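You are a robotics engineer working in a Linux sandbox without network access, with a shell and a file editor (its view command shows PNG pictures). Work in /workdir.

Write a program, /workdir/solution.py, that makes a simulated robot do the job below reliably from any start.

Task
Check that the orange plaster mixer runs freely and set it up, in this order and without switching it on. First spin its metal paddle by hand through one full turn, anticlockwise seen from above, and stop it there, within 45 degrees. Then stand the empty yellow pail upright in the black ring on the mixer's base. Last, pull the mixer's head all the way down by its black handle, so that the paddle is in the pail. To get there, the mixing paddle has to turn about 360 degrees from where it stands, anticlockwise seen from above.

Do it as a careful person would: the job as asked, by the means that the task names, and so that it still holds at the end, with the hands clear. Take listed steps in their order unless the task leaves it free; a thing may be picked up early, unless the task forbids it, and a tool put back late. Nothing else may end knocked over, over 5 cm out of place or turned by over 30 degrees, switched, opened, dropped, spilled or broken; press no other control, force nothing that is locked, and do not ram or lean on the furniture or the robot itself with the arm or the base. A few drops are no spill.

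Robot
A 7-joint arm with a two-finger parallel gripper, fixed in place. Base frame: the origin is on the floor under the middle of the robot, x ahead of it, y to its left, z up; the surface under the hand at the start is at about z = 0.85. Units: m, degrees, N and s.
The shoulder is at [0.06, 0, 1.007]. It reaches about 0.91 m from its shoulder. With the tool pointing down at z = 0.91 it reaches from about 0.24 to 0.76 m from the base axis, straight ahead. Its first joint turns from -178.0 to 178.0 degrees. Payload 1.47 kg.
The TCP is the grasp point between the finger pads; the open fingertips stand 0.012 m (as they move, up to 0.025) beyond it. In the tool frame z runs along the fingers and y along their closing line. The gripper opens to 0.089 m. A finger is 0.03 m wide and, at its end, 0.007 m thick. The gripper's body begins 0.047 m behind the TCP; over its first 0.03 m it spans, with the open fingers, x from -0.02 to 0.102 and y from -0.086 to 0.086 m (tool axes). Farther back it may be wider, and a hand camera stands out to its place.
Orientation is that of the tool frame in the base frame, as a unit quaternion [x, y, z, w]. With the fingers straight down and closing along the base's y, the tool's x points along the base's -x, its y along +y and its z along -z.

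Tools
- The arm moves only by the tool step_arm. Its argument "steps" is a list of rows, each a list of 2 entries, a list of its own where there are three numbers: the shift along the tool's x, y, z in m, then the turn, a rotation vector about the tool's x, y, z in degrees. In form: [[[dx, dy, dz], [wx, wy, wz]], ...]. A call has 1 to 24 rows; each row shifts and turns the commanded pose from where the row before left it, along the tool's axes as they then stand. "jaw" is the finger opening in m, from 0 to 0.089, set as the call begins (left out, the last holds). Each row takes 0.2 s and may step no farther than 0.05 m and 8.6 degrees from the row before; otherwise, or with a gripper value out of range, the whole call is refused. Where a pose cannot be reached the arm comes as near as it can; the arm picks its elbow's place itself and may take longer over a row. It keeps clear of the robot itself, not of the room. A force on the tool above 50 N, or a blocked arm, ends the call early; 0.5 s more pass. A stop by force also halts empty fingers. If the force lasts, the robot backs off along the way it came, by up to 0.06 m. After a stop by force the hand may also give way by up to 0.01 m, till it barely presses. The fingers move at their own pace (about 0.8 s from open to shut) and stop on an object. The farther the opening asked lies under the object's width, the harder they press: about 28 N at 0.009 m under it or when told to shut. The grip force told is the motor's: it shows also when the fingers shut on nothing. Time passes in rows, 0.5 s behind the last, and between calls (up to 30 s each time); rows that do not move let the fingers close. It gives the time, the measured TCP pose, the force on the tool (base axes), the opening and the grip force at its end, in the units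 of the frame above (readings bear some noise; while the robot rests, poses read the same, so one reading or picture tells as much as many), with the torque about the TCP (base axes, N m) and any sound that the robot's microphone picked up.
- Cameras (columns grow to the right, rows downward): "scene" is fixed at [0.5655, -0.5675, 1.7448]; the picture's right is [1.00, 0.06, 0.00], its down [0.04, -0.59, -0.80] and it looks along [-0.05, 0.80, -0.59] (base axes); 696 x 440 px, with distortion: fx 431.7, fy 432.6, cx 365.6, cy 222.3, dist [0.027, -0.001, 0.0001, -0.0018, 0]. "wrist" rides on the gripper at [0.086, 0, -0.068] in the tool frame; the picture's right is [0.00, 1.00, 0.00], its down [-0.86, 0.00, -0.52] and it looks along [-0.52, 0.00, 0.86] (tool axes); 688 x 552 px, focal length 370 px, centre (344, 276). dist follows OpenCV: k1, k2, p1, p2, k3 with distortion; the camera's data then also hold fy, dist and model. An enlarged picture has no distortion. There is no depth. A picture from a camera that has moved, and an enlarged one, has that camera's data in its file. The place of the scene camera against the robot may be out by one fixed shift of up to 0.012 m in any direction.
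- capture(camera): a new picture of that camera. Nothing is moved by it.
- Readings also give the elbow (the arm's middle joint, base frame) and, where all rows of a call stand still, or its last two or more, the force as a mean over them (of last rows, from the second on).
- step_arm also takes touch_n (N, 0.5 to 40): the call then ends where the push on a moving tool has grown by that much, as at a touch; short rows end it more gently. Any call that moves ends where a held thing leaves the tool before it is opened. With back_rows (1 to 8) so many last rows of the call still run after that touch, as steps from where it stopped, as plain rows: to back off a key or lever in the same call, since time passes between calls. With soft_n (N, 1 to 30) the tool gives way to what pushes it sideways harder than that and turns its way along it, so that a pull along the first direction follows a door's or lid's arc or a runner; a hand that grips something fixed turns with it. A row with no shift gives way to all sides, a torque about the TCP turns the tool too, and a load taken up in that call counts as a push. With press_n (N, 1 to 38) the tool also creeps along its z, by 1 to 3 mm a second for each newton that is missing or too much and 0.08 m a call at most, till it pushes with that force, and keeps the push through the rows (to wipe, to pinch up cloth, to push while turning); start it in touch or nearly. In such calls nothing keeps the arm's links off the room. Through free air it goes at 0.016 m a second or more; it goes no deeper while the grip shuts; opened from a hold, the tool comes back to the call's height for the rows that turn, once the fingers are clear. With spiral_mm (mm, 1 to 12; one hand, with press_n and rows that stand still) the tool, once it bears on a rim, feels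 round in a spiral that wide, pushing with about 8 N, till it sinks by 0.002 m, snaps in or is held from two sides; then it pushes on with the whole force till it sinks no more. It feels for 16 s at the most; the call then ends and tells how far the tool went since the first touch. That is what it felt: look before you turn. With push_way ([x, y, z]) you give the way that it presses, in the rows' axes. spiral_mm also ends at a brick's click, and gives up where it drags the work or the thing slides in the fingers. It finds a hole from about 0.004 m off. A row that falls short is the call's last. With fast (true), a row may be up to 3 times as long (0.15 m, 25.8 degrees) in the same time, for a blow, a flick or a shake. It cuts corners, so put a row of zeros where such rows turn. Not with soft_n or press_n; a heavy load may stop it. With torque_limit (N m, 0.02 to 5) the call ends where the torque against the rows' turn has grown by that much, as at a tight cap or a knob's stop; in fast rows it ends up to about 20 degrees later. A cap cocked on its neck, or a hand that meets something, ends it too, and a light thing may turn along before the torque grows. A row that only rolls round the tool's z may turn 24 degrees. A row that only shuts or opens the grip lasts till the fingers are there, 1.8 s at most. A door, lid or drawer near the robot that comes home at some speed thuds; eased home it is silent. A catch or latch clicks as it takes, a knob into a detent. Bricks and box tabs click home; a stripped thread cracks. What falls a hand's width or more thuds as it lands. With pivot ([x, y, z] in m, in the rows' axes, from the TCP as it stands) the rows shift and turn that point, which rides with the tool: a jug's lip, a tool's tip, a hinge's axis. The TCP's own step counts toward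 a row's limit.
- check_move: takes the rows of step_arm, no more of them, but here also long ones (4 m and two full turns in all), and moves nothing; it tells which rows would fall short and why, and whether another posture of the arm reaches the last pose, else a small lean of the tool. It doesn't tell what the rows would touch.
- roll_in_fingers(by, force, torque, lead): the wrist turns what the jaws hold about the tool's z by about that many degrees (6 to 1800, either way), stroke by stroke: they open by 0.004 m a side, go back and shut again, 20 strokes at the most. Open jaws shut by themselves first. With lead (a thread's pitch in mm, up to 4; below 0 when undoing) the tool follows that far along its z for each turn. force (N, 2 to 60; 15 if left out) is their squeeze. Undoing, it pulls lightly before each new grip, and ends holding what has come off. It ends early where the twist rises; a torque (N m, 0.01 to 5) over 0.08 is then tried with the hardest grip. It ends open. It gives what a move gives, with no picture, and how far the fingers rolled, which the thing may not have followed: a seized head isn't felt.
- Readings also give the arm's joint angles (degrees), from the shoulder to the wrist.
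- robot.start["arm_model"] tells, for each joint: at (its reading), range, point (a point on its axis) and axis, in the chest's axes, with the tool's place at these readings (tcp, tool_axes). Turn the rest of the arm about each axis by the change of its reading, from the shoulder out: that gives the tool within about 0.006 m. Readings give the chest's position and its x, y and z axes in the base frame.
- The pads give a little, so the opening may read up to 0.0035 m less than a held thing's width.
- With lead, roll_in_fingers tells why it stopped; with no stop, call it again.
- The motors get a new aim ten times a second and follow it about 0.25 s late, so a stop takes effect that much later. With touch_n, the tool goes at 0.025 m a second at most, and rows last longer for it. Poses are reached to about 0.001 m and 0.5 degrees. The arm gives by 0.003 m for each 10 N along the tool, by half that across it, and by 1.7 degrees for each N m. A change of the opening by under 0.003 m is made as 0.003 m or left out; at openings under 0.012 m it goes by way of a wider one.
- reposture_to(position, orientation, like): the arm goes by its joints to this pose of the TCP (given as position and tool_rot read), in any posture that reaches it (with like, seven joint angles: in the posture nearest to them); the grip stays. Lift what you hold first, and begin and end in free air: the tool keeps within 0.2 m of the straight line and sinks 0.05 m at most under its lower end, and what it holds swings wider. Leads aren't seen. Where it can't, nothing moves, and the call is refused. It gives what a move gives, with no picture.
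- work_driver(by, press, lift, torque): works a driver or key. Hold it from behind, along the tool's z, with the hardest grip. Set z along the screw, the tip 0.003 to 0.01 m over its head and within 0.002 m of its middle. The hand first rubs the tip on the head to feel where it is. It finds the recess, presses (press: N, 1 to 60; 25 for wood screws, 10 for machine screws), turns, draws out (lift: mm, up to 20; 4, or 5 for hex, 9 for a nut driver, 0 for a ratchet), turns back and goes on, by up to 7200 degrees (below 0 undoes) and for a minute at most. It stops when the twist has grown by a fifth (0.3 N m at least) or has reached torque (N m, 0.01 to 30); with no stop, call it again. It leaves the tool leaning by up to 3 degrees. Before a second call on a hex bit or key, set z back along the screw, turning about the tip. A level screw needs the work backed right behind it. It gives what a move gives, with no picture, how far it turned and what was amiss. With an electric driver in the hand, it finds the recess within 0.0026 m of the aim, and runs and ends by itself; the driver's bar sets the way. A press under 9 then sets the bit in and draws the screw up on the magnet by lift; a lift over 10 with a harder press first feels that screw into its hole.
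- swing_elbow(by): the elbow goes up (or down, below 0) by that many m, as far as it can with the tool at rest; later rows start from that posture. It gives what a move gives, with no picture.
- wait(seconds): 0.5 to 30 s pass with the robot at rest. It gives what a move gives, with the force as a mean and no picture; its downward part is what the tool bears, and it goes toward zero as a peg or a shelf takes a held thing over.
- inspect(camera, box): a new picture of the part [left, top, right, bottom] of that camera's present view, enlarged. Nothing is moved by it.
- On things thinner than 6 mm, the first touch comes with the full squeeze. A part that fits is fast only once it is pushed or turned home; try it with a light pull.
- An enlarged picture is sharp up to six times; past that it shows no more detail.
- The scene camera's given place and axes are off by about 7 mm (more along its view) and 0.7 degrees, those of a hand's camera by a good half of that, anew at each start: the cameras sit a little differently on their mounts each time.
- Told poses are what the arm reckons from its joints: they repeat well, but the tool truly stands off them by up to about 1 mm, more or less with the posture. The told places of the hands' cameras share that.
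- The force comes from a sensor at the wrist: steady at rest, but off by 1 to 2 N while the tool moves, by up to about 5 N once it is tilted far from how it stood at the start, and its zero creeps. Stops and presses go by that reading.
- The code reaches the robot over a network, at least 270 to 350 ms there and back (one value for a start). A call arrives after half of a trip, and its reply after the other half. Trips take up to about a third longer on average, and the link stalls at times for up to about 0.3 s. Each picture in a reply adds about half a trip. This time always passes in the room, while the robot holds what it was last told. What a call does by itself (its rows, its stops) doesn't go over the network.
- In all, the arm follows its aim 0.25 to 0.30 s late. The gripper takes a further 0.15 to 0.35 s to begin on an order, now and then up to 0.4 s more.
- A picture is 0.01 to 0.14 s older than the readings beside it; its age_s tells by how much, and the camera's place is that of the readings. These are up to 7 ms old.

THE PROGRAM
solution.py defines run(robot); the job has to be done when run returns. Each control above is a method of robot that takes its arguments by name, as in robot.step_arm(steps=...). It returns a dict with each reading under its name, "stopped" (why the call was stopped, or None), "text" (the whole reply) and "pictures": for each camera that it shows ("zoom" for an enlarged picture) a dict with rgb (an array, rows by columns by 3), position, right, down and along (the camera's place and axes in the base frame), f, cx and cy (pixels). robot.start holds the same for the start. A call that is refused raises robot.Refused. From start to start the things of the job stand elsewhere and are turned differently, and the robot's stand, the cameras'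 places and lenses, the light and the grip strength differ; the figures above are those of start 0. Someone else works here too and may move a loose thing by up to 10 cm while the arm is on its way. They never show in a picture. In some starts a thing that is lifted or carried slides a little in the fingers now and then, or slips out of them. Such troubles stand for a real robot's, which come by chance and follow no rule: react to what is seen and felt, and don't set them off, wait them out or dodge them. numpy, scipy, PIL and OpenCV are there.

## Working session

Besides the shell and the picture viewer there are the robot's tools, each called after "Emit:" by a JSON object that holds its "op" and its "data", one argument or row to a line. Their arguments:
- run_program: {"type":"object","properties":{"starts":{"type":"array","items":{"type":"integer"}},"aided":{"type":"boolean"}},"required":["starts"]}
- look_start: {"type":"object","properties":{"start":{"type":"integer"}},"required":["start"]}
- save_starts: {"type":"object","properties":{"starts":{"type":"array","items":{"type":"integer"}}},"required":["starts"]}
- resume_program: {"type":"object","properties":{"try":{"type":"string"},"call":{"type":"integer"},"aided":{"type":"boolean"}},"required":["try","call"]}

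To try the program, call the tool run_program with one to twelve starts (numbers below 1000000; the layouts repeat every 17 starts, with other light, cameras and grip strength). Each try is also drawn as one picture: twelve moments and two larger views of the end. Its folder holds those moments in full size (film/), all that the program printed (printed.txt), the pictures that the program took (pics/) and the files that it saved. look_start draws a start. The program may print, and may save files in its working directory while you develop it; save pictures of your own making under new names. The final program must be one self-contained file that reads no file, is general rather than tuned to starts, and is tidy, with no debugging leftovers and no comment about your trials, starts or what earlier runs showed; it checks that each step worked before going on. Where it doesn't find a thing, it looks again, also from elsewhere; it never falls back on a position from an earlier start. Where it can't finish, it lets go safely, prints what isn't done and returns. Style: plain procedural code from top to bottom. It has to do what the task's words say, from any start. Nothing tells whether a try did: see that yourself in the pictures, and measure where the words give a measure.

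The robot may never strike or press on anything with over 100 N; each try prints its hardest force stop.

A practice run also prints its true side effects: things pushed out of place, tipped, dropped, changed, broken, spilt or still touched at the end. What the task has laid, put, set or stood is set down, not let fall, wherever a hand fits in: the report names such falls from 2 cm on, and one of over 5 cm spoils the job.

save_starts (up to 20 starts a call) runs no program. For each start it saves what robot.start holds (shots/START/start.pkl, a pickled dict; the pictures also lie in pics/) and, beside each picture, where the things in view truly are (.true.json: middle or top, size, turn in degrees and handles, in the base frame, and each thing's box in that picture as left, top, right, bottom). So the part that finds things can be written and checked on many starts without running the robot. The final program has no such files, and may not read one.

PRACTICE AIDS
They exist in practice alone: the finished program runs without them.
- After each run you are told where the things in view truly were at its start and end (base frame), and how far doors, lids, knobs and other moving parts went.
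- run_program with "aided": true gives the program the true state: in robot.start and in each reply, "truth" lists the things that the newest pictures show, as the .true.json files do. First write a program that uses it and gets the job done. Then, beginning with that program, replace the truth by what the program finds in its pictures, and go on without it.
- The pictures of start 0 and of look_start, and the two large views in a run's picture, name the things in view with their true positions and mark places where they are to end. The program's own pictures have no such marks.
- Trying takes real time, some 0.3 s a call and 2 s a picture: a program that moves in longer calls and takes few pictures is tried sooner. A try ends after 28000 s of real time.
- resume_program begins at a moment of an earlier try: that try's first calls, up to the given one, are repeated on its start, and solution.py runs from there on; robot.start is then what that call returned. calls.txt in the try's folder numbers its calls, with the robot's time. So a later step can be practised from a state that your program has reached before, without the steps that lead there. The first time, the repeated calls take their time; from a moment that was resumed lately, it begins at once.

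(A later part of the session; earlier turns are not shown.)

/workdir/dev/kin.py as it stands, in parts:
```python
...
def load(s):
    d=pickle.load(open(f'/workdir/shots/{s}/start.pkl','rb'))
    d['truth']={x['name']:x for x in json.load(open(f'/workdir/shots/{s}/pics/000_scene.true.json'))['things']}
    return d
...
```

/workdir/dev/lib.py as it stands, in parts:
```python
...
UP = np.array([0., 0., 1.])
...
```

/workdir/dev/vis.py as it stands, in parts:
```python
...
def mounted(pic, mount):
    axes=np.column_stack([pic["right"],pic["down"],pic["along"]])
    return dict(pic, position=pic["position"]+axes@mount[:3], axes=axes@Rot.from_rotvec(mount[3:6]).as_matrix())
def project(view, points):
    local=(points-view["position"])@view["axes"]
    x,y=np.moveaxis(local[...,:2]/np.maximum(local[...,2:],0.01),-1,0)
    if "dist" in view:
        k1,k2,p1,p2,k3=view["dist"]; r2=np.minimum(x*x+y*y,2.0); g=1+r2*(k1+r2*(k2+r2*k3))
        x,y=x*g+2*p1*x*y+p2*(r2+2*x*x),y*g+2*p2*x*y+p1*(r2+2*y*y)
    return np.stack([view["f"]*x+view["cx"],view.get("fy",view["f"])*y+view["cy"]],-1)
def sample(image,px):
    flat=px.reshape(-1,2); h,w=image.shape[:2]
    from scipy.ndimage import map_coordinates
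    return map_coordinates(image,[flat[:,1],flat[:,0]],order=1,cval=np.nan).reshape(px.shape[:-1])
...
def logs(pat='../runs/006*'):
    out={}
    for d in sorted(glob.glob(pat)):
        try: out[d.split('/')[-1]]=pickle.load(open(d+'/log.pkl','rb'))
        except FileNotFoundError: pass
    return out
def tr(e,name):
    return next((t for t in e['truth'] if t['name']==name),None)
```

```bash
cd /workdir/dev; cat > coarse.py <<'EOF'
from vis import *
from kin import load
import os,time
def orangeness(rgb):
    r,g=rgb[...,0],rgb[...,1]
    return np.clip(((r-g)/(r+g+10)-0.12)/0.1,0,1)
def find_mixer(view):
    rgb=cv2.GaussianBlur(view['rgb'].astype(np.float32),(0,0),0.7)
    cell=0.003
    x,y=np.meshgrid(np.arange(-0.3,0.95,cell),np.arange(-0.95,0.95,cell))
    px=project(view,np.stack([x,y,np.full_like(x,0.876)],-1)).astype(np.float32)
    top=cv2.remap(rgb,px[...,0],px[...,1],cv2.INTER_LINEAR)
    red,orange=top[...,0].copy(),orangeness(top)
    score=0
    for e in E[::5]:
        inner,mid,outer=(tuple(-np.round(r*e[1::-1]/cell).astype(int)) for r in (0.058,0.0825,0.107))
        lit=np.minimum(np.roll(red,inner,(0,1)),np.roll(red,outer,(0,1)))
        score=score+np.roll(orange,inner,(0,1))*np.roll(orange,outer,(0,1))*np.clip(1.5-1.5*np.roll(red,mid,(0,1))/(lit+1),0,1)/24
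    score=cv2.GaussianBlur(score,(0,0),1)
    i=np.unravel_index(score.argmax(),score.shape)
    c=np.array([x[i],y[i],0.87]); s2=score.copy(); s2[np.hypot(x-c[0],y-c[1])<0.04]=0
    us,vs=np.linspace(-0.12,0.21,20),np.linspace(-0.12,0.12,16)
    P=np.array([(u,s*0.14,0) for u in us for s in(-1,1)]+[(u,v,0) for v in vs for u in(-0.137,0.225)])
    N=np.array([(0,s,0) for u in us for s in(-1,1)]+[(s,0,0) for v in vs for s in(-1,1)],float)
    yaws=np.arange(-180,180,0.5); R=Rot.from_euler('z',yaws[:,None],degrees=True).as_matrix()
    P,N=c+np.einsum('aij,pj->api',R,P),np.einsum('aij,pj->api',R,N)
    P[...,2]-=0.02*(((view['position']-P)*N).sum(-1)>0)
    o=orangeness(rgb)
    f=sum(np.nan_to_num(sample(o,project(view,P-d*N))-sample(o,project(view,P+d*N))).mean(1) for d in(0.004,0.008,0.014))/3
    j=f.argmax()
    return c,yaws[j],score[i],s2.max(),f[j],f[abs((yaws-yaws[j]+180)%360-180)>30].max()
if __name__=='__main__':
    np.set_printoptions(precision=1,suppress=True,linewidth=170)
    for s in sorted(map(int,os.listdir('../shots'))):
        d=load(s); b=d['truth']['mixer base']; print(s,end=' ')
        for cam in('scene','wrist'):
            t=time.time(); c,yaw,a,a2,f,f2=find_mixer(mounted(d['pictures'][cam],np.zeros(6)))
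            print('| %5.0f %5.0f yaw %6.1f  %.2f %.2f  %.2f %.2f'%(*((c-b['top'])[:2]*1e3),yaw-b['yaw']-90,a,a2,f,f2),end=' ')
        print(round(time.time()-t,2))
    for k,L in logs().items():
        b=tr(L[0],'mixer base'); e=[e for e in L if e['label']=='home'][0]
        c,yaw,a,a2,f,f2=find_mixer(mounted(e['pic'],np.zeros(6)))
        print(k,'| %5.0f %5.0f yaw %6.1f  %.2f %.2f  %.2f %.2f'%(*((c-b['top'])[:2]*1e3),yaw-b['yaw']-90,a,a2,f,f2))
EOF
python3 coarse.py
```

```text
0 |    -3    11 yaw    1.0  0.64 0.13  0.45 0.31 |     6     5 yaw    1.0  0.28 0.12  0.24 0.24 0.08
1 |   -16    -1 yaw    1.0  0.51 0.11  0.36 0.24 |   -13     2 yaw    1.0  0.37 0.12  0.27 0.22 0.07
2 |     6    16 yaw    0.5  0.83 0.15  0.39 0.28 |    -3    -8 yaw   -0.5  0.21 0.10  0.26 0.24 0.07
3 |    -1    10 yaw   -1.0  0.73 0.13  0.37 0.25 |   -88   -98 yaw   91.5  0.02 0.02  0.08 0.07 0.07
4 |   -10    -2 yaw    0.0  0.44 0.10  0.46 0.32 |    65  -152 yaw   67.0  0.02 0.02  0.04 0.03 0.08
5 |     0    14 yaw    0.5  0.89 0.19  0.49 0.38 |    -9   -10 yaw   89.5  0.34 0.11  0.34 0.32 0.08
6 |    -7   -15 yaw    0.5  0.53 0.13  0.27 0.17 |    -4    -3 yaw   -0.5  0.68 0.14  0.52 0.33 0.08
7 |    10    -1 yaw    1.0  0.98 0.18  0.44 0.26 |    -8    -4 yaw    0.5  0.53 0.16  0.40 0.31 0.08
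8 |     4     6 yaw    1.0  0.81 0.15  0.55 0.33 |   -11     0 yaw    0.5  0.75 0.15  0.50 0.30 0.08
9 |     0    21 yaw   -0.5  0.82 0.17  0.47 0.32 |    -6    -6 yaw   -0.5  0.45 0.13  0.40 0.33 0.08
10 |    20    -2 yaw   -0.5  0.84 0.15  0.54 0.34 |    -7    -5 yaw   -1.0  0.24 0.11  0.28 0.21 0.09
11 |   -11    28 yaw   -1.5  0.80 0.17  0.40 0.32 |    -8    -5 yaw   -1.5  0.36 0.12  0.30 0.24 0.09
12 |   -10     0 yaw    1.0  0.95 0.15  0.42 0.28 |    -4     3 yaw    0.5  0.77 0.14  0.59 0.36 0.08
13 |    32   -19 yaw   -0.5  0.79 0.14  0.52 0.29 |   -10    -4 yaw    0.0  0.50 0.16  0.38 0.28 0.08
14 |    -5    -7 yaw    1.5  0.82 0.15  0.57 0.35 |   -11     2 yaw    1.0  0.68 0.15  0.45 0.35 0.09
15 |     9   -24 yaw    1.5  0.44 0.11  0.27 0.18 |   -33  -246 yaw  -93.0  0.01 0.01  0.02 0.02 0.08
16 |   -16   -25 yaw    0.5  0.84 0.16  0.57 0.32 |    -1     8 yaw    1.5  0.43 0.15  0.40 0.39 0.09
100 |   -12   -18 yaw    1.5  0.86 0.14  0.54 0.34 |    51  -207 yaw  -62.5  0.03 0.03  0.02 0.02 0.09
101 |     2    14 yaw    0.5  0.81 0.14  0.59 0.37 |    -7     2 yaw    0.5  0.76 0.16  0.54 0.39 0.09
102 |     0   -13 yaw    1.0  0.88 0.15  0.52 0.33 |    -3    -4 yaw    0.0  0.62 0.13  0.49 0.37 0.09
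103 |    -1   -13 yaw    0.0  0.82 0.18  0.57 0.28 |    -7     2 yaw    0.0  0.23 0.10  0.26 0.22 0.08
104 |     3    -5 yaw    0.5  0.92 0.15  0.50 0.34 |     6    -5 yaw   90.5  0.52 0.13  0.38 0.38 0.08
105 |    -1   -32 yaw    1.0  0.74 0.15  0.55 0.32 |   -85   -95 yaw    1.0  0.03 0.03  0.11 0.10 0.07
106 |     8     7 yaw    1.0  0.63 0.12  0.36 0.23 |    80   -98 yaw   -5.5  0.02 0.02  0.09 0.08 0.07
107 |    -3   -25 yaw    0.5  0.90 0.17  0.53 0.33 |    -9    -1 yaw    0.0  0.70 0.14  0.48 0.31 0.08
108 |     5   -33 yaw    1.5  0.76 0.15  0.47 0.29 |    -4     0 yaw    0.0  0.53 0.12  0.48 0.29 0.08
109 |     7   -13 yaw    0.5  0.68 0.13  0.37 0.35 |    -5    -7 yaw    0.5  0.51 0.14  0.38 0.29 0.08
110 |    -5    -6 yaw    1.5  0.58 0.12  0.33 0.23 |    -5    -3 yaw    0.5  0.47 0.13  0.37 0.31 0.08
111 |     0   -12 yaw    1.5  0.88 0.15  0.56 0.36 |    -6    -3 yaw   -0.5  0.46 0.12  0.46 0.34 0.08
112 |   -13     7 yaw    0.0  0.92 0.17  0.50 0.28 |     5     7 yaw    1.0  0.27 0.11  0.33 0.27 0.07
113 |     4     1 yaw    0.5  0.90 0.15  0.38 0.29 |    -2    -2 yaw    0.5  0.64 0.15  0.47 0.37 0.08
114 |    -7    24 yaw    0.5  0.79 0.14  0.39 0.29 |    -7     3 yaw    0.0  0.35 0.14  0.32 0.29 0.07
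115 |     8     2 yaw    0.0  0.83 0.15  0.52 0.34 |    -4     2 yaw    0.0  0.40 0.16  0.35 0.28 0.07
116 |    19   -10 yaw    2.0  0.75 0.14  0.33 0.29 |    -8    -1 yaw    0.5  0.79 0.14  0.54 0.39 0.07
117 |    15     0 yaw    1.5  0.68 0.13  0.48 0.33 |   -30  -252 yaw -200.0  0.00 0.00  0.01 0.01 0.08
118 |   -16     2 yaw    0.5  0.85 0.15  0.55 0.32 |    -7    -1 yaw    0.5  0.53 0.14  0.42 0.32 0.07
119 |     3    -4 yaw    1.5  0.80 0.15  0.54 0.31 |     6    -1 yaw   89.5  0.29 0.12  0.25 0.20 0.08
120 |    -4    -7 yaw   -1.5  0.73 0.16  0.39 0.27 |   -10     2 yaw    0.0  0.44 0.13  0.37 0.33 0.08
121 |     6     4 yaw    2.0  0.77 0.14  0.53 0.31 |    -6     1 yaw    0.5  0.38 0.12  0.39 0.38 0.08
122 |   -10   -14 yaw    1.5  0.77 0.15  0.43 0.31 |   -82  -110 yaw -168.5  0.05 0.05  0.07 0.06 0.08
123 |    11    -5 yaw   -0.5  0.46 0.10  0.48 0.33 |    77  -143 yaw   67.0  0.02 0.02  0.04 0.04 0.08
124 |   -27   -25 yaw   -1.0  0.65 0.14  0.31 0.21 |    -9    -4 yaw   -0.5  0.38 0.13  0.33 0.24 0.07
125 |    -7     0 yaw    1.5  0.86 0.15  0.58 0.33 |    -1     0 yaw    0.0  0.38 0.12  0.41 0.31 0.07
126 |   -11     5 yaw    1.0  0.89 0.15  0.40 0.29 |   -11    -1 yaw    0.0  0.66 0.15  0.45 0.33 0.09
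127 |     4   -15 yaw    1.5  0.78 0.15  0.58 0.38 |    -5    -3 yaw    1.0  0.58 0.15  0.42 0.34 0.08
128 |   -30     3 yaw    0.0  0.91 0.15  0.65 0.38 |    -9    -3 yaw    0.0  0.70 0.14  0.54 0.39 0.07
129 |    17     7 yaw   -0.5  0.82 0.15  0.40 0.33 |    -4     4 yaw   -0.5  0.31 0.11  0.32 0.26 0.07
130 |    -2    -2 yaw    1.0  0.92 0.19  0.63 0.37 |   -14    -2 yaw   -0.5  0.45 0.14  0.36 0.25 0.08
131 |    11   -21 yaw    0.5  0.71 0.13  0.52 0.32 |    -1     3 yaw   -0.5  0.34 0.12  0.33 0.23 0.07
132 |   -16     2 yaw    0.5  0.89 0.16  0.52 0.38 |    -4    -4 yaw    0.0  0.87 0.17  0.59 0.34 0.07
133 |     7   -16 yaw    1.5  0.73 0.13  0.38 0.28 |    -5     8 yaw    1.0  0.24 0.10  0.28 0.23 0.07
134 |   -12    39 yaw   -1.5  0.54 0.11  0.38 0.23 |   -87  -132 yaw -118.0  0.02 0.02  0.04 0.04 0.07
135 |    -7     8 yaw    2.0  0.42 0.11  0.29 0.22 |    -4    -7 yaw   90.0  0.36 0.15  0.36 0.33 0.08
136 |    -9     5 yaw    3.0  0.62 0.13  0.37 0.31 |     0    -1 yaw    0.5  0.48 0.13  0.47 0.40 0.07
137 |    26   -13 yaw    0.0  0.81 0.16  0.62 0.35 |    -1    -7 yaw   90.0  0.28 0.09  0.31 0.28 0.08
138 |    -3   -20 yaw    1.0  0.86 0.16  0.45 0.38 |    12     4 yaw   89.5  0.38 0.13  0.37 0.34 0.1
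139 |     2    -5 yaw    2.0  0.86 0.14  0.53 0.35 |    80  -104 yaw   -3.5  0.02 0.02  0.11 0.09 0.08
006_start0 |    -3    -7 yaw   90.0  0.51 0.14  0.32 0.28
006_start11 |     1    -2 yaw   -0.5  0.53 0.13  0.36 0.32
006_start15 |    -6    -3 yaw    0.5  0.42 0.11  0.34 0.32
006_start2 |     3    -2 yaw    0.0  0.56 0.14  0.36 0.35
006_start4 |     2     1 yaw    3.0  0.58 0.14  0.35 0.24
006_start8 |     1    -3 yaw    0.5  0.80 0.15  0.57 0.34
```

```bash
cd /workdir/dev; cat > c2.py <<'EOF'
from coarse import *
from PIL import Image
tiles=[]
def top(view,c,yaw):
    v,u=np.meshgrid(np.arange(0.2,-0.2,-0.002),np.arange(0.3,-0.22,-0.002))
    P=c+np.stack([u,v,0*u],-1)@Rot.from_euler('z',yaw,degrees=True).as_matrix().T
    px=project(view,P).astype(np.float32)
    return cv2.remap(view['rgb'],px[...,0],px[...,1],cv2.INTER_LINEAR)
for s,cam in [(5,'wrist'),(16,'wrist'),(104,'wrist'),(135,'wrist'),(109,'scene'),(135,'scene'),(6,'scene'),(116,'scene')]:
    d=load(s); b=d['truth']['mixer base']; v=mounted(d['pictures'][cam],np.zeros(6)); c=find_mixer(v)[0]
    tiles.append(top(v,c,b['yaw']+90))
L=logs()['006_start0']; e=[e for e in L if e['label']=='home'][0]; v=mounted(e['pic'],np.zeros(6)); tiles.append(top(v,find_mixer(v)[0],0))
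out=[]
for t in tiles:
    f=t.astype(np.float32); r,g,b=np.moveaxis(f,-1,0)
    a=(r-g)/(r+g+10); b2=(r-b)/(r+b+10)
    print(np.median(a[135:165,85:115]).round(2),np.median(a[235:,:]).round(2),np.median(b2[135:165,85:115]).round(2),np.median(b2[235:,:]).round(2))
    t=t.copy(); cv2.rectangle(t,(30,37),(170,218),(0,255,0),1)
    out.append(np.vstack([t,np.dstack([(a*700).clip(0,255).astype(np.uint8)]*3)]))
Image.fromarray(np.hstack(out)).save('../pics/a.png')
EOF
python3 c2.py
```

```text
0.16 0.09 0.34 0.2
0.17 0.08 0.35 0.19
0.19 0.09 0.33 0.19
0.16 0.07 0.33 0.16
0.2 0.09 0.4 0.19
0.16 0.04 0.36 0.12
0.21 0.07 0.44 0.19
0.24 0.09 0.45 0.19
0.17 0.07 0.38 0.2
```

View /workdir/pics/a.png

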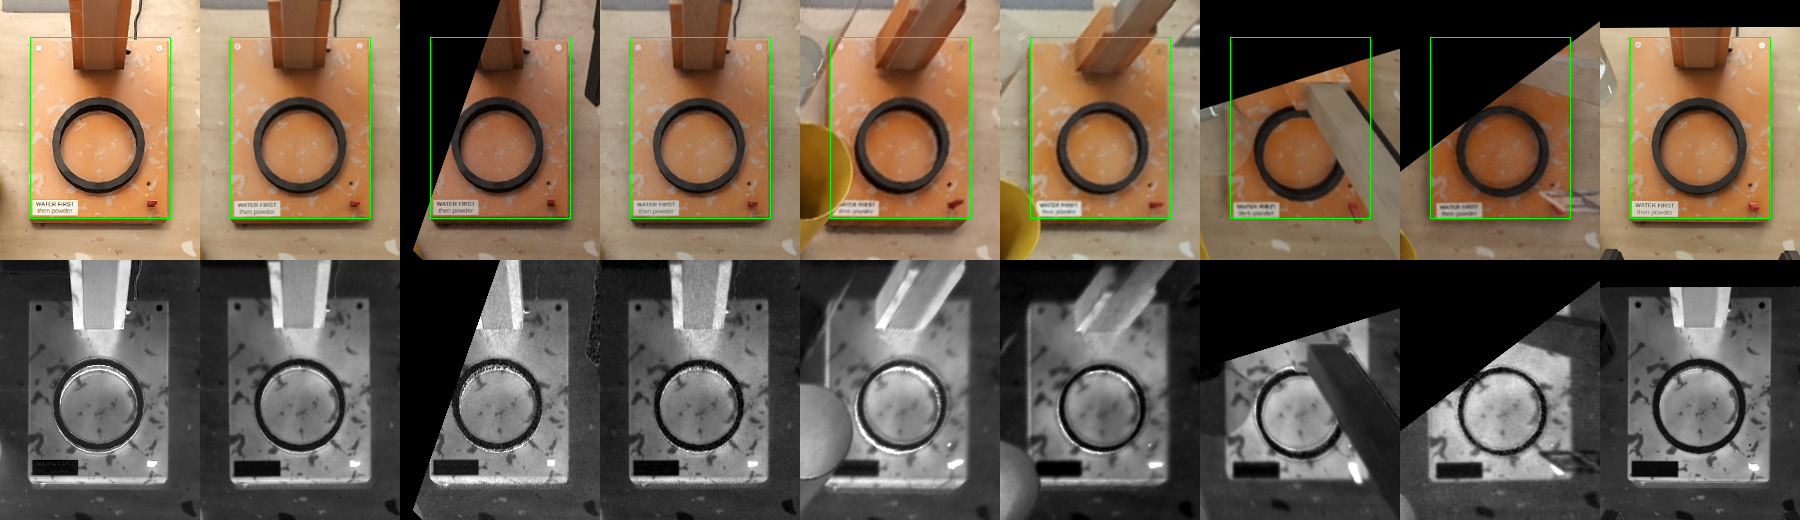

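```bash
cd /workdir/dev; python3 - <<'EOF'
s=open('coarse.py').read()
s=s.replace("return np.clip(((r-g)/(r+g+10)-0.12)/0.1,0,1)","return (r-g)/(r+g+10)")
s=s.replace("red,orange=top[...,0].copy(),orangeness(top)","red,orange=top[...,0].copy(),np.clip((orangeness(top)-0.08)/0.05,0,1)")
s=s.replace("    o=orangeness(rgb)\n","    level=np.median(orangeness(top)[np.hypot(x-c[0],y-c[1])<0.06])\n    o=np.clip((orangeness(rgb)/max(level,0.05)-0.5)/0.35,0,1)\n")
s=s.replace("    j=f.argmax()","    tail=np.array([(u,v,0) for u in(0.18,0.2) for v in vs])\n    f=f+0.5*np.nan_to_num(sample(o,project(view,c+np.einsum('aij,pj->api',R,tail))),nan=0.5).mean(1)\n    j=f.argmax()")
open('coarse.py','w').write(s)
EOF
python3 coarse.py
```

```text
0 |    -3    11 yaw    0.0  0.96 0.17  1.00 0.56 |     3     2 yaw    1.5  0.87 0.16  0.68 0.33 0.08
1 |   -19     2 yaw    1.0  0.89 0.16  1.01 0.64 |   -13     2 yaw    1.0  0.86 0.16  0.79 0.40 0.07
2 |     6    16 yaw    1.5  0.98 0.18  0.63 0.40 |    -6    -8 yaw   90.5  0.73 0.16  0.64 0.62 0.08
3 |    -1    10 yaw   -0.5  0.96 0.15  0.89 0.48 |    -4   -14 yaw -140.5  0.06 0.05  0.54 0.46 0.07
4 |   -10    -2 yaw   -1.0  0.94 0.16  1.09 0.50 |   -16   -23 yaw -149.0  0.16 0.13  0.53 0.49 0.08
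5 |     0    14 yaw    1.0  0.99 0.20  0.89 0.59 |   -12    -7 yaw   -1.0  0.90 0.16  0.87 0.40 0.09
6 |    -7   -12 yaw   -1.0  0.68 0.16  0.57 0.29 |    -4    -3 yaw   -0.5  0.94 0.15  1.06 0.43 0.08
7 |    10    -4 yaw    0.0  0.99 0.34  0.84 0.53 |    -8    -4 yaw    0.0  0.93 0.16  0.90 0.40 0.11
8 |     4     6 yaw    1.0  0.98 0.16  1.05 0.56 |   -11     3 yaw    1.0  0.93 0.16  0.95 0.38 0.08
9 |    -3    21 yaw   -1.5  0.98 0.19  1.00 0.55 |    -9    -3 yaw    0.0  0.92 0.17  0.81 0.40 0.08
10 |    20    -2 yaw   -0.5  0.98 0.16  0.99 0.47 |    -7    -2 yaw    0.0  0.87 0.15  0.86 0.36 0.08
11 |   -11    28 yaw    0.5  0.97 0.20  0.77 0.50 |   -11    -2 yaw    0.5  0.90 0.16  0.82 0.44 0.08
12 |   -10     0 yaw    1.0  0.99 0.16  0.73 0.36 |    -1     3 yaw    0.0  0.96 0.15  1.02 0.45 0.07
13 |    32   -19 yaw   -1.0  0.97 0.16  1.03 0.48 |   -10    -4 yaw   -0.5  0.90 0.18  0.88 0.38 0.07
14 |    -5    -7 yaw    1.5  0.97 0.15  1.03 0.52 |   -11     2 yaw    1.0  0.92 0.17  0.85 0.40 0.08
15 |     6   -21 yaw    0.5  0.92 0.15  0.98 0.43 |   -69  -108 yaw  -86.0  0.05 0.05  0.52 0.52 0.08
16 |   -16   -22 yaw   -0.5  0.98 0.16  0.95 0.48 |    -1     8 yaw    0.5  0.92 0.15  0.96 0.42 0.07
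100 |   -12   -18 yaw    1.5  0.98 0.16  0.96 0.50 |   351   -39 yaw  -95.0  0.06 0.06  0.48 0.45 0.07
101 |     2    14 yaw    1.0  0.96 0.15  1.13 0.49 |    -7     2 yaw    1.0  0.96 0.19  0.94 0.42 0.08
102 |     0   -13 yaw    1.0  0.99 0.17  0.97 0.51 |    -6    -4 yaw    0.0  0.95 0.17  0.97 0.40 0.08
103 |    -1   -13 yaw    0.0  0.98 0.20  0.86 0.49 |    -7     2 yaw    1.0  0.86 0.15  0.86 0.41 0.07
104 |     3    -5 yaw    1.0  0.99 0.25  0.76 0.41 |     3    -5 yaw   -0.5  0.80 0.16  0.81 0.64 0.08
105 |    -1   -32 yaw    1.0  0.97 0.16  1.10 0.50 |    -1   -11 yaw -112.0  0.08 0.07  0.53 0.51 0.09
106 |     5     7 yaw    1.0  0.94 0.15  0.89 0.45 |    -4   -14 yaw -138.0  0.11 0.09  0.54 0.47 0.07
107 |    -3   -25 yaw    0.5  0.99 0.18  0.90 0.47 |    -6     2 yaw   -0.5  0.95 0.16  0.96 0.44 0.08
108 |     8   -30 yaw    2.0  0.98 0.17  0.82 0.47 |    -4     0 yaw    0.0  0.94 0.16  1.06 0.45 0.08
109 |     7   -10 yaw   -0.5  0.97 0.17  0.83 0.73 |    -5    -4 yaw   -0.5  0.92 0.16  0.89 0.38 0.08
110 |    -8    -3 yaw    1.5  0.95 0.16  0.98 0.54 |    -8    -3 yaw    1.0  0.92 0.16  0.93 0.38 0.07
111 |     0   -12 yaw    1.5  0.99 0.17  0.89 0.37 |    -6    -3 yaw    0.5  0.94 0.16  0.99 0.41 0.07
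112 |   -13     7 yaw    0.0  0.98 0.21  0.97 0.53 |     2     4 yaw    0.5  0.87 0.16  0.81 0.38 0.07
113 |     4     1 yaw    0.5  0.97 0.16  0.65 0.44 |    -2     1 yaw    0.0  0.95 0.17  0.83 0.43 0.08
114 |    -4    27 yaw    0.5  0.95 0.15  0.62 0.41 |    -7     6 yaw   -0.5  0.88 0.16  0.71 0.36 0.08
115 |     8     2 yaw    0.0  0.97 0.18  1.06 0.45 |    -4     5 yaw    0.0  0.91 0.17  1.04 0.41 0.08
116 |    19   -10 yaw    2.0  0.81 0.15  0.58 0.45 |    -8    -1 yaw    1.0  0.94 0.16  0.95 0.40 0.08
117 |    15     0 yaw    2.0  0.95 0.15  0.92 0.46 |    36  -234 yaw -174.0  0.04 0.03  0.65 0.50 0.08
118 |   -16     5 yaw    0.5  0.98 0.16  1.05 0.48 |    -7    -1 yaw    0.5  0.90 0.16  0.82 0.41 0.07
119 |     3    -1 yaw    0.5  0.97 0.17  1.05 0.46 |     6     2 yaw    2.5  0.78 0.15  0.47 0.26 0.07
120 |    -4    -7 yaw   -0.5  0.97 0.17  0.85 0.47 |   -10     5 yaw    1.5  0.93 0.16  0.92 0.41 0.07
121 |     6     4 yaw    1.5  0.97 0.16  1.11 0.48 |    -6     1 yaw   -1.0  0.75 0.16  0.78 0.61 0.08
122 |   -10   -14 yaw   -0.5  0.98 0.17  0.96 0.55 |   -10  -104 yaw   18.0  0.14 0.08  0.29 0.28 0.07
123 |    14    -8 yaw   -0.5  0.95 0.16  1.07 0.53 |    -1   -11 yaw -114.0  0.13 0.10  0.52 0.50 0.08
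124 |   -27   -22 yaw   -1.5  0.79 0.17  0.58 0.32 |   -12    -1 yaw    1.0  0.86 0.16  0.71 0.37 0.08
125 |    -7     0 yaw    1.5  0.98 0.17  0.90 0.46 |    -1     0 yaw   -0.5  0.92 0.16  1.07 0.43 0.08
126 |   -11     5 yaw    1.0  0.99 0.16  0.67 0.45 |   -11    -1 yaw    0.0  0.93 0.17  0.97 0.40 0.08
127 |     4   -12 yaw    0.5  0.97 0.16  1.02 0.52 |    -5     0 yaw    1.0  0.92 0.16  0.86 0.38 0.07
128 |   -27     3 yaw    0.0  0.96 0.16  1.08 0.47 |    -9     0 yaw   -1.5  0.96 0.17  1.02 0.43 0.07
129 |    17     7 yaw   -0.5  0.97 0.20  0.66 0.57 |    -7     4 yaw    1.5  0.83 0.15  0.76 0.38 0.07
130 |     1    -2 yaw    1.5  0.99 0.20  0.87 0.49 |   -14     1 yaw    0.0  0.90 0.16  0.77 0.44 0.07
131 |    11   -18 yaw    0.5  0.95 0.15  0.99 0.47 |    -4     3 yaw   -0.5  0.85 0.16  0.73 0.33 0.07
132 |   -16     2 yaw    0.5  0.99 0.19  0.82 0.43 |    -4    -4 yaw    0.0  0.98 0.21  0.98 0.43 0.07
133 |     7   -13 yaw    1.0  0.98 0.15  0.80 0.47 |    -5     8 yaw    0.5  0.84 0.16  0.85 0.41 0.08
134 |   -12    36 yaw   -0.5  0.96 0.16  0.90 0.52 |   -63  -105 yaw  -71.5  0.06 0.05  0.51 0.50 0.08
135 |   -10    11 yaw    0.5  0.91 0.15  1.02 0.50 |    -4    -4 yaw    0.0  0.91 0.15  0.97 0.42 0.07
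136 |   -12     2 yaw    0.0  0.96 0.16  1.00 0.55 |    -3     2 yaw    0.0  0.94 0.17  1.15 0.42 0.07
137 |    26   -13 yaw    0.0  0.98 0.20  1.12 0.63 |    -4    -4 yaw    0.0  0.88 0.16  1.04 0.41 0.07
138 |    -3   -20 yaw    1.0  0.99 0.18  0.76 0.56 |     9     1 yaw   -1.5  0.78 0.16  0.82 0.58 0.07
139 |     2    -5 yaw    2.5  0.99 0.16  0.84 0.50 |   -10   -20 yaw -114.0  0.13 0.12  0.53 0.51 0.07
006_start0 |    -3    -4 yaw   -0.5  0.93 0.16  0.77 0.40
006_start11 |     1     1 yaw   -0.5  0.93 0.16  0.97 0.49
006_start15 |    -6     0 yaw    1.0  0.89 0.16  0.95 0.42
006_start2 |     0     1 yaw   -0.5  0.91 0.17  0.89 0.38
006_start4 |     2     4 yaw    1.5  0.89 0.17  0.86 0.39
006_start8 |     1    -3 yaw    0.0  0.96 0.16  1.00 0.40
```

```bash
cd /workdir/dev; cat > c3.py <<'EOF'
from coarse import *
def spot_pail(view,around,span,cell):
    r,g,b=np.moveaxis(cv2.GaussianBlur(view['rgb'].astype(np.float32),(0,0),1.0),-1,0)
    yellow=np.clip(((2*g-r-b)/(r+g+b+20)-0.04)/0.06,0,1)
    x,y=np.meshgrid(*[np.arange(-span,span,cell)]*2)
    feet=around+np.stack([x,y,0*x],-1).reshape(-1,1,3)
    eye=view['position']-feet; e=E[::3]
    side=((eye*e).sum(-1)-0.0823-(eye[...,2]-0.15)*0.08>0)[...,None]
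    edge=feet+np.where(side,0.0707*e,0.0823*e+0.15*UP)
    score=np.nan_to_num(sample(yellow,project(view,edge-cell*e))-sample(yellow,project(view,edge+cell*e))).mean(1)
    i=score.argmax()
    return feet[i,0],score[i],score[np.linalg.norm(feet[:,0]-feet[i,0],axis=1)>0.05].max()
if __name__=='__main__':
    np.set_printoptions(precision=1,suppress=True,linewidth=170)
    for s in sorted(map(int,os.listdir('../shots'))):
        d=load(s); b=d['truth']['mixer base']; p=np.array(d['truth']['mixing pail']['centre']); print(s,end=' ')
        for cam in('scene','wrist'):
            t=time.time(); c,a,a2=spot_pail(mounted(d['pictures'][cam],np.zeros(6)),np.r_[b['top'][:2],0.85],0.6,0.01)
            print('| %5.0f %5.0f  %.2f %.2f'%(*((c-p)[:2]*1e3),a,a2),end=' ')
        print(round(time.time()-t,2),end='\n' if s%2 else '    ')
    Ms=pickle.load(open('mounts.pkl','rb'))
    for k,L in logs().items():
        for e in L:
            t=tr(e,'mixing pail')
            if t and e['label'] in('home2','above','hover','placed','down','released'):
                p=np.array(t['centre']); c,a,a2=spot_pail(mounted(e['pic'],Ms[k][3:9]),np.r_[p[:2]+0.003,0.85],0.2,0.006)
                print(k,e['label'],'%5.0f %5.0f  %.2f %.2f'%(*((c-p)[:2]*1e3),a,a2),t['tilt'],end=' | ')
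        print()
EOF
python3 c3.py
```

```text
0 |    -6    17  0.92 0.18 |    14     7  0.67 0.35 0.1    1 |    -9     4  0.98 0.20 |    -9    -6  0.79 0.27 0.09
2 |     2    23  0.66 0.23 |   772   303  0.03 0.03 0.09    3 |    -1     8  0.99 0.18 |   799   108  0.34 0.17 0.09
4 |   -15     6  0.96 0.18 |   755    26  0.32 0.17 0.1    5 |    -1     8  0.60 0.38 |    -1    -2  0.65 0.36 0.1
6 |    -7   -10  1.00 0.19 |     3   -10  0.57 0.28 0.09    7 |     6    -4  0.50 0.18 |    -4    -4  0.68 0.22 0.09
8 |     0     9  0.99 0.21 |   -10    -1  0.55 0.31 0.1    9 |     3    35  0.79 0.21 |     3     5  0.51 0.38 0.11
10 |    24    -7  0.95 0.39 |    -6     3  0.77 0.40 0.1    11 |   -12    20  0.68 0.38 |    -2     0  0.78 0.38 0.1
12 |   -17    -3  0.60 0.17 |    -7     7  0.46 0.21 0.1    13 |    27   -11  0.99 0.20 |    -3   -11  0.74 0.29 0.1
14 |    -3    -6  0.98 0.18 |    -3     4  0.53 0.20 0.11    15 |     7   -23  1.00 0.20 |   817     7  0.31 0.12 0.1
16 |   -13   -12  0.98 0.37 |    -3     8  0.61 0.23 0.11    100 |   -13   -13  0.96 0.18 |   827    17  0.21 0.11 0.1    101 |     7     8  0.99 0.23 |    -3     8  0.58 0.32 0.11
102 |    -6   -13  0.96 0.38 |     4     7  0.59 0.39 0.1    103 |     1    -6  0.95 0.38 |     1    -6  0.75 0.26 0.1
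104 |     2    -7  0.60 0.22 |   842   123  0.09 0.06 0.1    105 |    -1   -32  0.99 0.25 |   809   118  0.31 0.17 0.1
106 |     5     6  0.99 0.24 |   785    36  0.30 0.16 0.1    107 |   -11   -22  0.67 0.40 |    -1    -2  0.58 0.25 0.11
108 |     3   -20  0.99 0.38 |     3     0  0.60 0.40 0.1    109 |     6    -4  0.92 0.22 |     6    -4  0.56 0.24 0.1
110 |     0    -1  1.00 0.21 |     0    -1  0.70 0.40 0.11    111 |    -7   -15  0.77 0.37 |     3     5  0.66 0.38 0.09
112 |   -16    13  0.61 0.16 |     4     3  0.77 0.30 0.09    113 |    -2     0  0.90 0.21 |    -2    10  0.77 0.35 0.1
114 |    -7    27  0.70 0.25 |     3    17  0.51 0.22 0.09    115 |     7     9  0.97 0.35 |     7    -1  0.76 0.25 0.09
116 |     7   -16  0.73 0.21 |    -3     4  0.44 0.20 0.09    117 |    17    -3  0.97 0.22 |   827     7  0.22 0.10 0.09
118 |   -13    -2  0.96 0.28 |     7    -2  0.60 0.22 0.09    119 |     4    -3  0.93 0.26 |    14     7  0.49 0.22 0.1
120 |    -9    -6  0.54 0.24 |    -9     4  0.59 0.22 0.1    121 |    12     3  0.99 0.24 |  -278  -607  0.00 0.00 0.09
122 |   -11   -12  0.96 0.21 |   789   148  0.15 0.10 0.09    123 |     5    -4  0.99 0.19 |   785    46  0.33 0.17 0.09
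124 |   -31   -22  0.88 0.21 |   -11    -2  0.75 0.43 0.09    125 |    -7     0  0.98 0.39 |     3     0  0.72 0.27 0.09
126 |   -14     6  0.80 0.18 |    -4     6  0.60 0.21 0.11    127 |     0   -11  0.95 0.21 |     0    -1  0.70 0.30 0.09
128 |   -17    -5  0.76 0.14 |     3    15  0.28 0.26 0.09    129 |    14    13  0.36 0.22 |     4    -7  0.68 0.24 0.1
130 |    -2   -10  0.78 0.35 |   -12     0  0.73 0.39 0.1    131 |    13   -13  0.98 0.21 |     3    -3  0.69 0.27 0.1
132 |   -13     9  0.65 0.28 |     7    -1  0.47 0.24 0.1    133 |     7   -16  0.70 0.36 |    -3     4  0.62 0.18 0.09
134 |   -23    47  0.76 0.35 |   827    17  0.27 0.12 0.09    135 |    -3     8  0.99 0.25 |    -3    -2  0.62 0.37 0.11
136 |    -6     7  0.99 0.18 |     4    -3  0.67 0.37 0.13    137 |    31   -16  0.99 0.30 |     1     4  0.70 0.33 0.13
138 |     2   -27  0.70 0.36 |   882   153  0.06 0.06 0.13    139 |     9   -12  0.74 0.38 |   789    88  0.33 0.17 0.12
006_start0 home2     1     1  0.37 0.09 0 | 006_start0 above     1     1  1.00 0.09 0 | 006_start0 above     1     1  1.00 0.10 0 | 006_start0 hover     1     1  0.49 0.16 0 | 006_start0 released     7     1  0.32 0.15 0 | 006_start0 placed     7    13  0.44 0.11 0 | 006_start0 placed    -5    -5  0.43 0.12 0 | 006_start0 down    13     1  0.46 0.15 0 | 
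006_start11 home2     1     1  0.41 0.10 0 | 006_start11 above     1     1  1.00 0.09 0 | 006_start11 above     1     1  1.00 0.09 0 | 006_start11 hover    -5     1  0.90 0.19 0 | 
006_start15 home2     1     1  0.39 0.08 0 | 006_start15 above    -5     1  1.00 0.08 0 | 006_start15 above    -5     1  1.00 0.10 0 | 006_start15 hover    -5     1  0.55 0.15 0 | 006_start15 released   -11     1  0.29 0.15 5 | 006_start15 placed    -5   -11  0.38 0.11 5 | 006_start15 placed   -11    -5  0.41 0.16 5 | 006_start15 down    13    13  0.44 0.15 5 | 
006_start2 home2   -17    49  0.22 0.16 0 | 006_start2 above     1     1  1.00 0.09 0 | 006_start2 above     1     1  1.00 0.08 0 | 006_start2 hover    -5     1  0.60 0.14 0 | 006_start2 released    -5     1  0.32 0.15 0 | 006_start2 placed    -5    -5  0.43 0.11 0 | 006_start2 placed    -5    -5  0.45 0.14 0 | 006_start2 down     7     7  0.48 0.16 0 | 

006_start8 home2     1     1  0.28 0.11 0 | 006_start8 above     1     1  0.96 0.10 0 | 006_start8 above     1     1  0.97 0.11 0 | 006_start8 hover    -5     1  0.50 0.13 0 | 006_start8 released     1    13  0.35 0.16 5 | 006_start8 placed   -11     1  0.36 0.12 5 | 006_start8 placed    31    -5  0.34 0.12 5 | 006_start8 down    19     1  0.35 0.14 6 | 
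```

```bash
cd /workdir/dev; python3 - <<'EOF'
s=open('c3.py').read()
s=s.replace("yellow=np.clip(((2*g-r-b)/(r+g+b+20)-0.04)/0.06,0,1)","yellow=np.log((g+10)**2/(r+10)/(b+10))")
s=s.replace("score=np.nan_to_num(sample(yellow,project(view,edge-cell*e))-sample(yellow,project(view,edge+cell*e))).mean(1)","score=np.nan_to_num((sample(yellow,project(view,edge-cell*e))-sample(yellow,project(view,edge+cell*e)))/0.3).clip(-1,1).mean(1)")
open('c3.py','w').write(s)
EOF
python3 c3.py | cut -c1-330; python3 -c "
from vis import *
from PIL import Image
L=logs(); rows=[]
for k in ['006_start0','006_start15']:
    ims=[e['pic']['rgb'] for e in L[k] if e['label'] in('hover','held','released','placed','handle','down')]
    print([e['label'] for e in L[k] if e['label'] in('hover','held','released','placed','handle','down')])
    ims=[ims[i] for i in (0,1,4,6,7,8,9,10)]
    rows+= [np.hstack(ims[:4]),np.hstack(ims[4:])]
Image.fromarray(np.vstack(rows)).resize((1651,1325)).save('../pics/a.png')
"
```

```text
0 |    -6     7  1.00 0.39 |    14     7  0.70 0.45 0.11    1 |    -9    -6  1.00 0.36 |    -9    -6  0.81 0.33 0.1
2 |     2    13  0.76 0.37 |   692  -167  0.17 0.16 0.1    3 |    -1     8  1.00 0.32 |   799   118  0.38 0.20 0.1
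4 |   -15    -4  1.00 0.39 |   755    36  0.36 0.18 0.1    5 |    -1     8  0.60 0.37 |   -11    -2  0.78 0.43 0.11
6 |   -17   -10  1.00 0.29 |     3   -10  0.73 0.36 0.11    7 |     6    -4  1.00 0.33 |    -4   -14  0.73 0.30 0.11
8 |     0    -1  1.00 0.33 |   -10   -11  0.69 0.37 0.11    9 |    -7    35  1.00 0.47 |    -7    -5  0.68 0.47 0.11
10 |    14    -7  1.00 0.45 |    -6     3  0.79 0.47 0.11    11 |   -12    20  0.68 0.46 |    -2   -10  0.80 0.45 0.11
12 |   -27    -3  0.62 0.31 |     3    -3  0.70 0.30 0.11    13 |    27   -21  1.00 0.34 |    -3   -11  0.82 0.34 0.11
14 |    -3   -16  1.00 0.31 |    -3    -6  0.62 0.28 0.11    15 |    -3   -23  1.00 0.46 |   817     7  0.34 0.16 0.1
16 |   -23   -22  1.00 0.45 |    -3     8  0.62 0.27 0.11    100 |   -13   -23  1.00 0.29 |   817     7  0.35 0.17 0.15    101 |    -3     8  1.00 0.29 |    -3    -2  0.65 0.40 0.11
102 |    -6   -13  1.00 0.47 |    -6    -3  0.70 0.45 0.12    103 |    -9    -6  1.00 0.44 |     1    -6  0.84 0.30 0.1
104 |     2    -7  0.73 0.43 |   652  -187  0.16 0.15 0.12    105 |   -11   -32  1.00 0.38 |   809   118  0.40 0.21 0.1
106 |     5    -4  1.00 0.34 |   785    36  0.39 0.19 0.1    107 |   -11   -32  0.72 0.44 |    -1    -2  0.75 0.37 0.1
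108 |     3   -30  1.00 0.44 |     3     0  0.73 0.46 0.1    109 |     6   -14  1.00 0.41 |    -4   -14  0.73 0.31 0.14
110 |     0   -11  1.00 0.32 |     0    -1  0.70 0.45 0.15    111 |    -7   -25  0.81 0.44 |    -7    -5  0.68 0.47 0.1
112 |   -16    13  0.86 0.45 |    -6     3  0.78 0.36 0.11    113 |    -2     0  0.90 0.34 |    -2     0  0.85 0.45 0.1
114 |    -7    27  0.70 0.39 |    -7     7  0.68 0.43 0.11    115 |     7    -1  1.00 0.44 |    -3    -1  0.77 0.37 0.11
116 |     7   -16  0.73 0.34 |    -3    -6  0.62 0.30 0.1    117 |     7    -3  1.00 0.34 |   827     7  0.34 0.16 0.14
118 |   -13    -2  1.00 0.33 |     7    -2  0.65 0.26 0.11    119 |     4    -3  1.00 0.38 |    14     7  0.70 0.45 0.1
120 |    -9    -6  0.57 0.44 |    -9     4  0.65 0.32 0.12    121 |     2     3  1.00 0.30 |   642  -187  0.16 0.13 0.12
122 |   -21   -12  1.00 0.33 |   789   138  0.34 0.18 0.11    123 |     5    -4  1.00 0.38 |   785    36  0.39 0.19 0.1
124 |   -31   -22  1.00 0.24 |   -11    -2  0.81 0.45 0.11    125 |    -7   -10  1.00 0.44 |     3     0  0.73 0.31 0.1
126 |   -24    -4  0.85 0.31 |     6    -4  0.69 0.31 0.11    127 |     0   -11  1.00 0.31 |     0    -1  0.70 0.37 0.1
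128 |   -17    -5  1.00 0.34 |     3     5  0.68 0.47 0.11    129 |    24    13  0.41 0.38 |     4    -7  0.77 0.33 0.11
130 |    -2   -10  0.80 0.45 |   -12     0  0.82 0.42 0.11    131 |    13   -23  1.00 0.32 |     3    -3  0.70 0.34 0.11
132 |   -23    -1  0.70 0.43 |    -3   -11  0.82 0.42 0.11    133 |    -3   -16  0.77 0.45 |    -3     4  0.62 0.30 0.11
134 |   -23    37  1.00 0.47 |   827    17  0.32 0.16 0.11    135 |    -3    -2  1.00 0.37 |    -3   -12  0.65 0.43 0.1
136 |    -6    -3  1.00 0.36 |    -6    -3  0.70 0.45 0.1    137 |    21   -16  1.00 0.40 |    11    -6  0.81 0.38 0.1
138 |     2   -37  0.71 0.43 |   662  -187  0.17 0.14 0.1    139 |    -1   -12  0.75 0.44 |   789    98  0.36 0.18 0.1
006_start0 home2     1    -5  0.38 0.12 0 | 006_start0 above     1    -5  1.00 0.17 0 | 006_start0 above     1    -5  1.00 0.16 0 | 006_start0 hover     1     1  0.50 0.21 0 | 006_start0 released     7     1  0.35 0.22 0 | 006_start0 placed     1   -17  0.62 0.25 0 | 006_start0 placed    -5     1  0.57 0.30 0 | 006_start0 down  
006_start11 home2     1    -5  0.47 0.24 0 | 006_start11 above     1    -5  1.00 0.16 0 | 006_start11 above     1    -5  1.00 0.18 0 | 006_start11 hover    -5     1  0.90 0.27 0 | 
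006_start15 home2    -5     1  0.40 0.11 0 | 006_start15 above     1    -5  1.00 0.23 0 | 006_start15 above     1    -5  1.00 0.17 0 | 006_start15 hover    -5     1  0.55 0.27 0 | 006_start15 released    -5    13  0.39 0.22 5 | 006_start15 placed     7   -11  0.63 0.25 5 | 006_start15 placed    25    19  0.59 0.37 5 | 006_start1
006_start2 home2   -59   133  0.26 0.26 0 | 006_start2 above     1    -5  1.00 0.19 0 | 006_start2 above     1    -5  1.00 0.18 0 | 006_start2 hover    -5     1  0.60 0.23 0 | 006_start2 released     1     7  0.39 0.21 0 | 006_start2 placed     7   -11  0.63 0.26 0 | 006_start2 placed    -5    -5  0.61 0.35 0 | 006_start2 down  

006_start8 home2    -5    -5  0.43 0.23 0 | 006_start8 above     1    -5  1.00 0.17 0 | 006_start8 above     1    -5  1.00 0.17 0 | 006_start8 hover    -5     1  0.63 0.22 0 | 006_start8 released     1    13  0.41 0.20 5 | 006_start8 placed   -11     1  0.55 0.24 5 | 006_start8 placed    31     1  0.54 0.24 5 | 006_start8 down  
['hover', 'held', 'held', 'held', 'held', 'held', 'released', 'placed', 'placed', 'handle', 'down']
['hover', 'held', 'held', 'held', 'held', 'held', 'released', 'placed', 'placed', 'handle', 'down']
```

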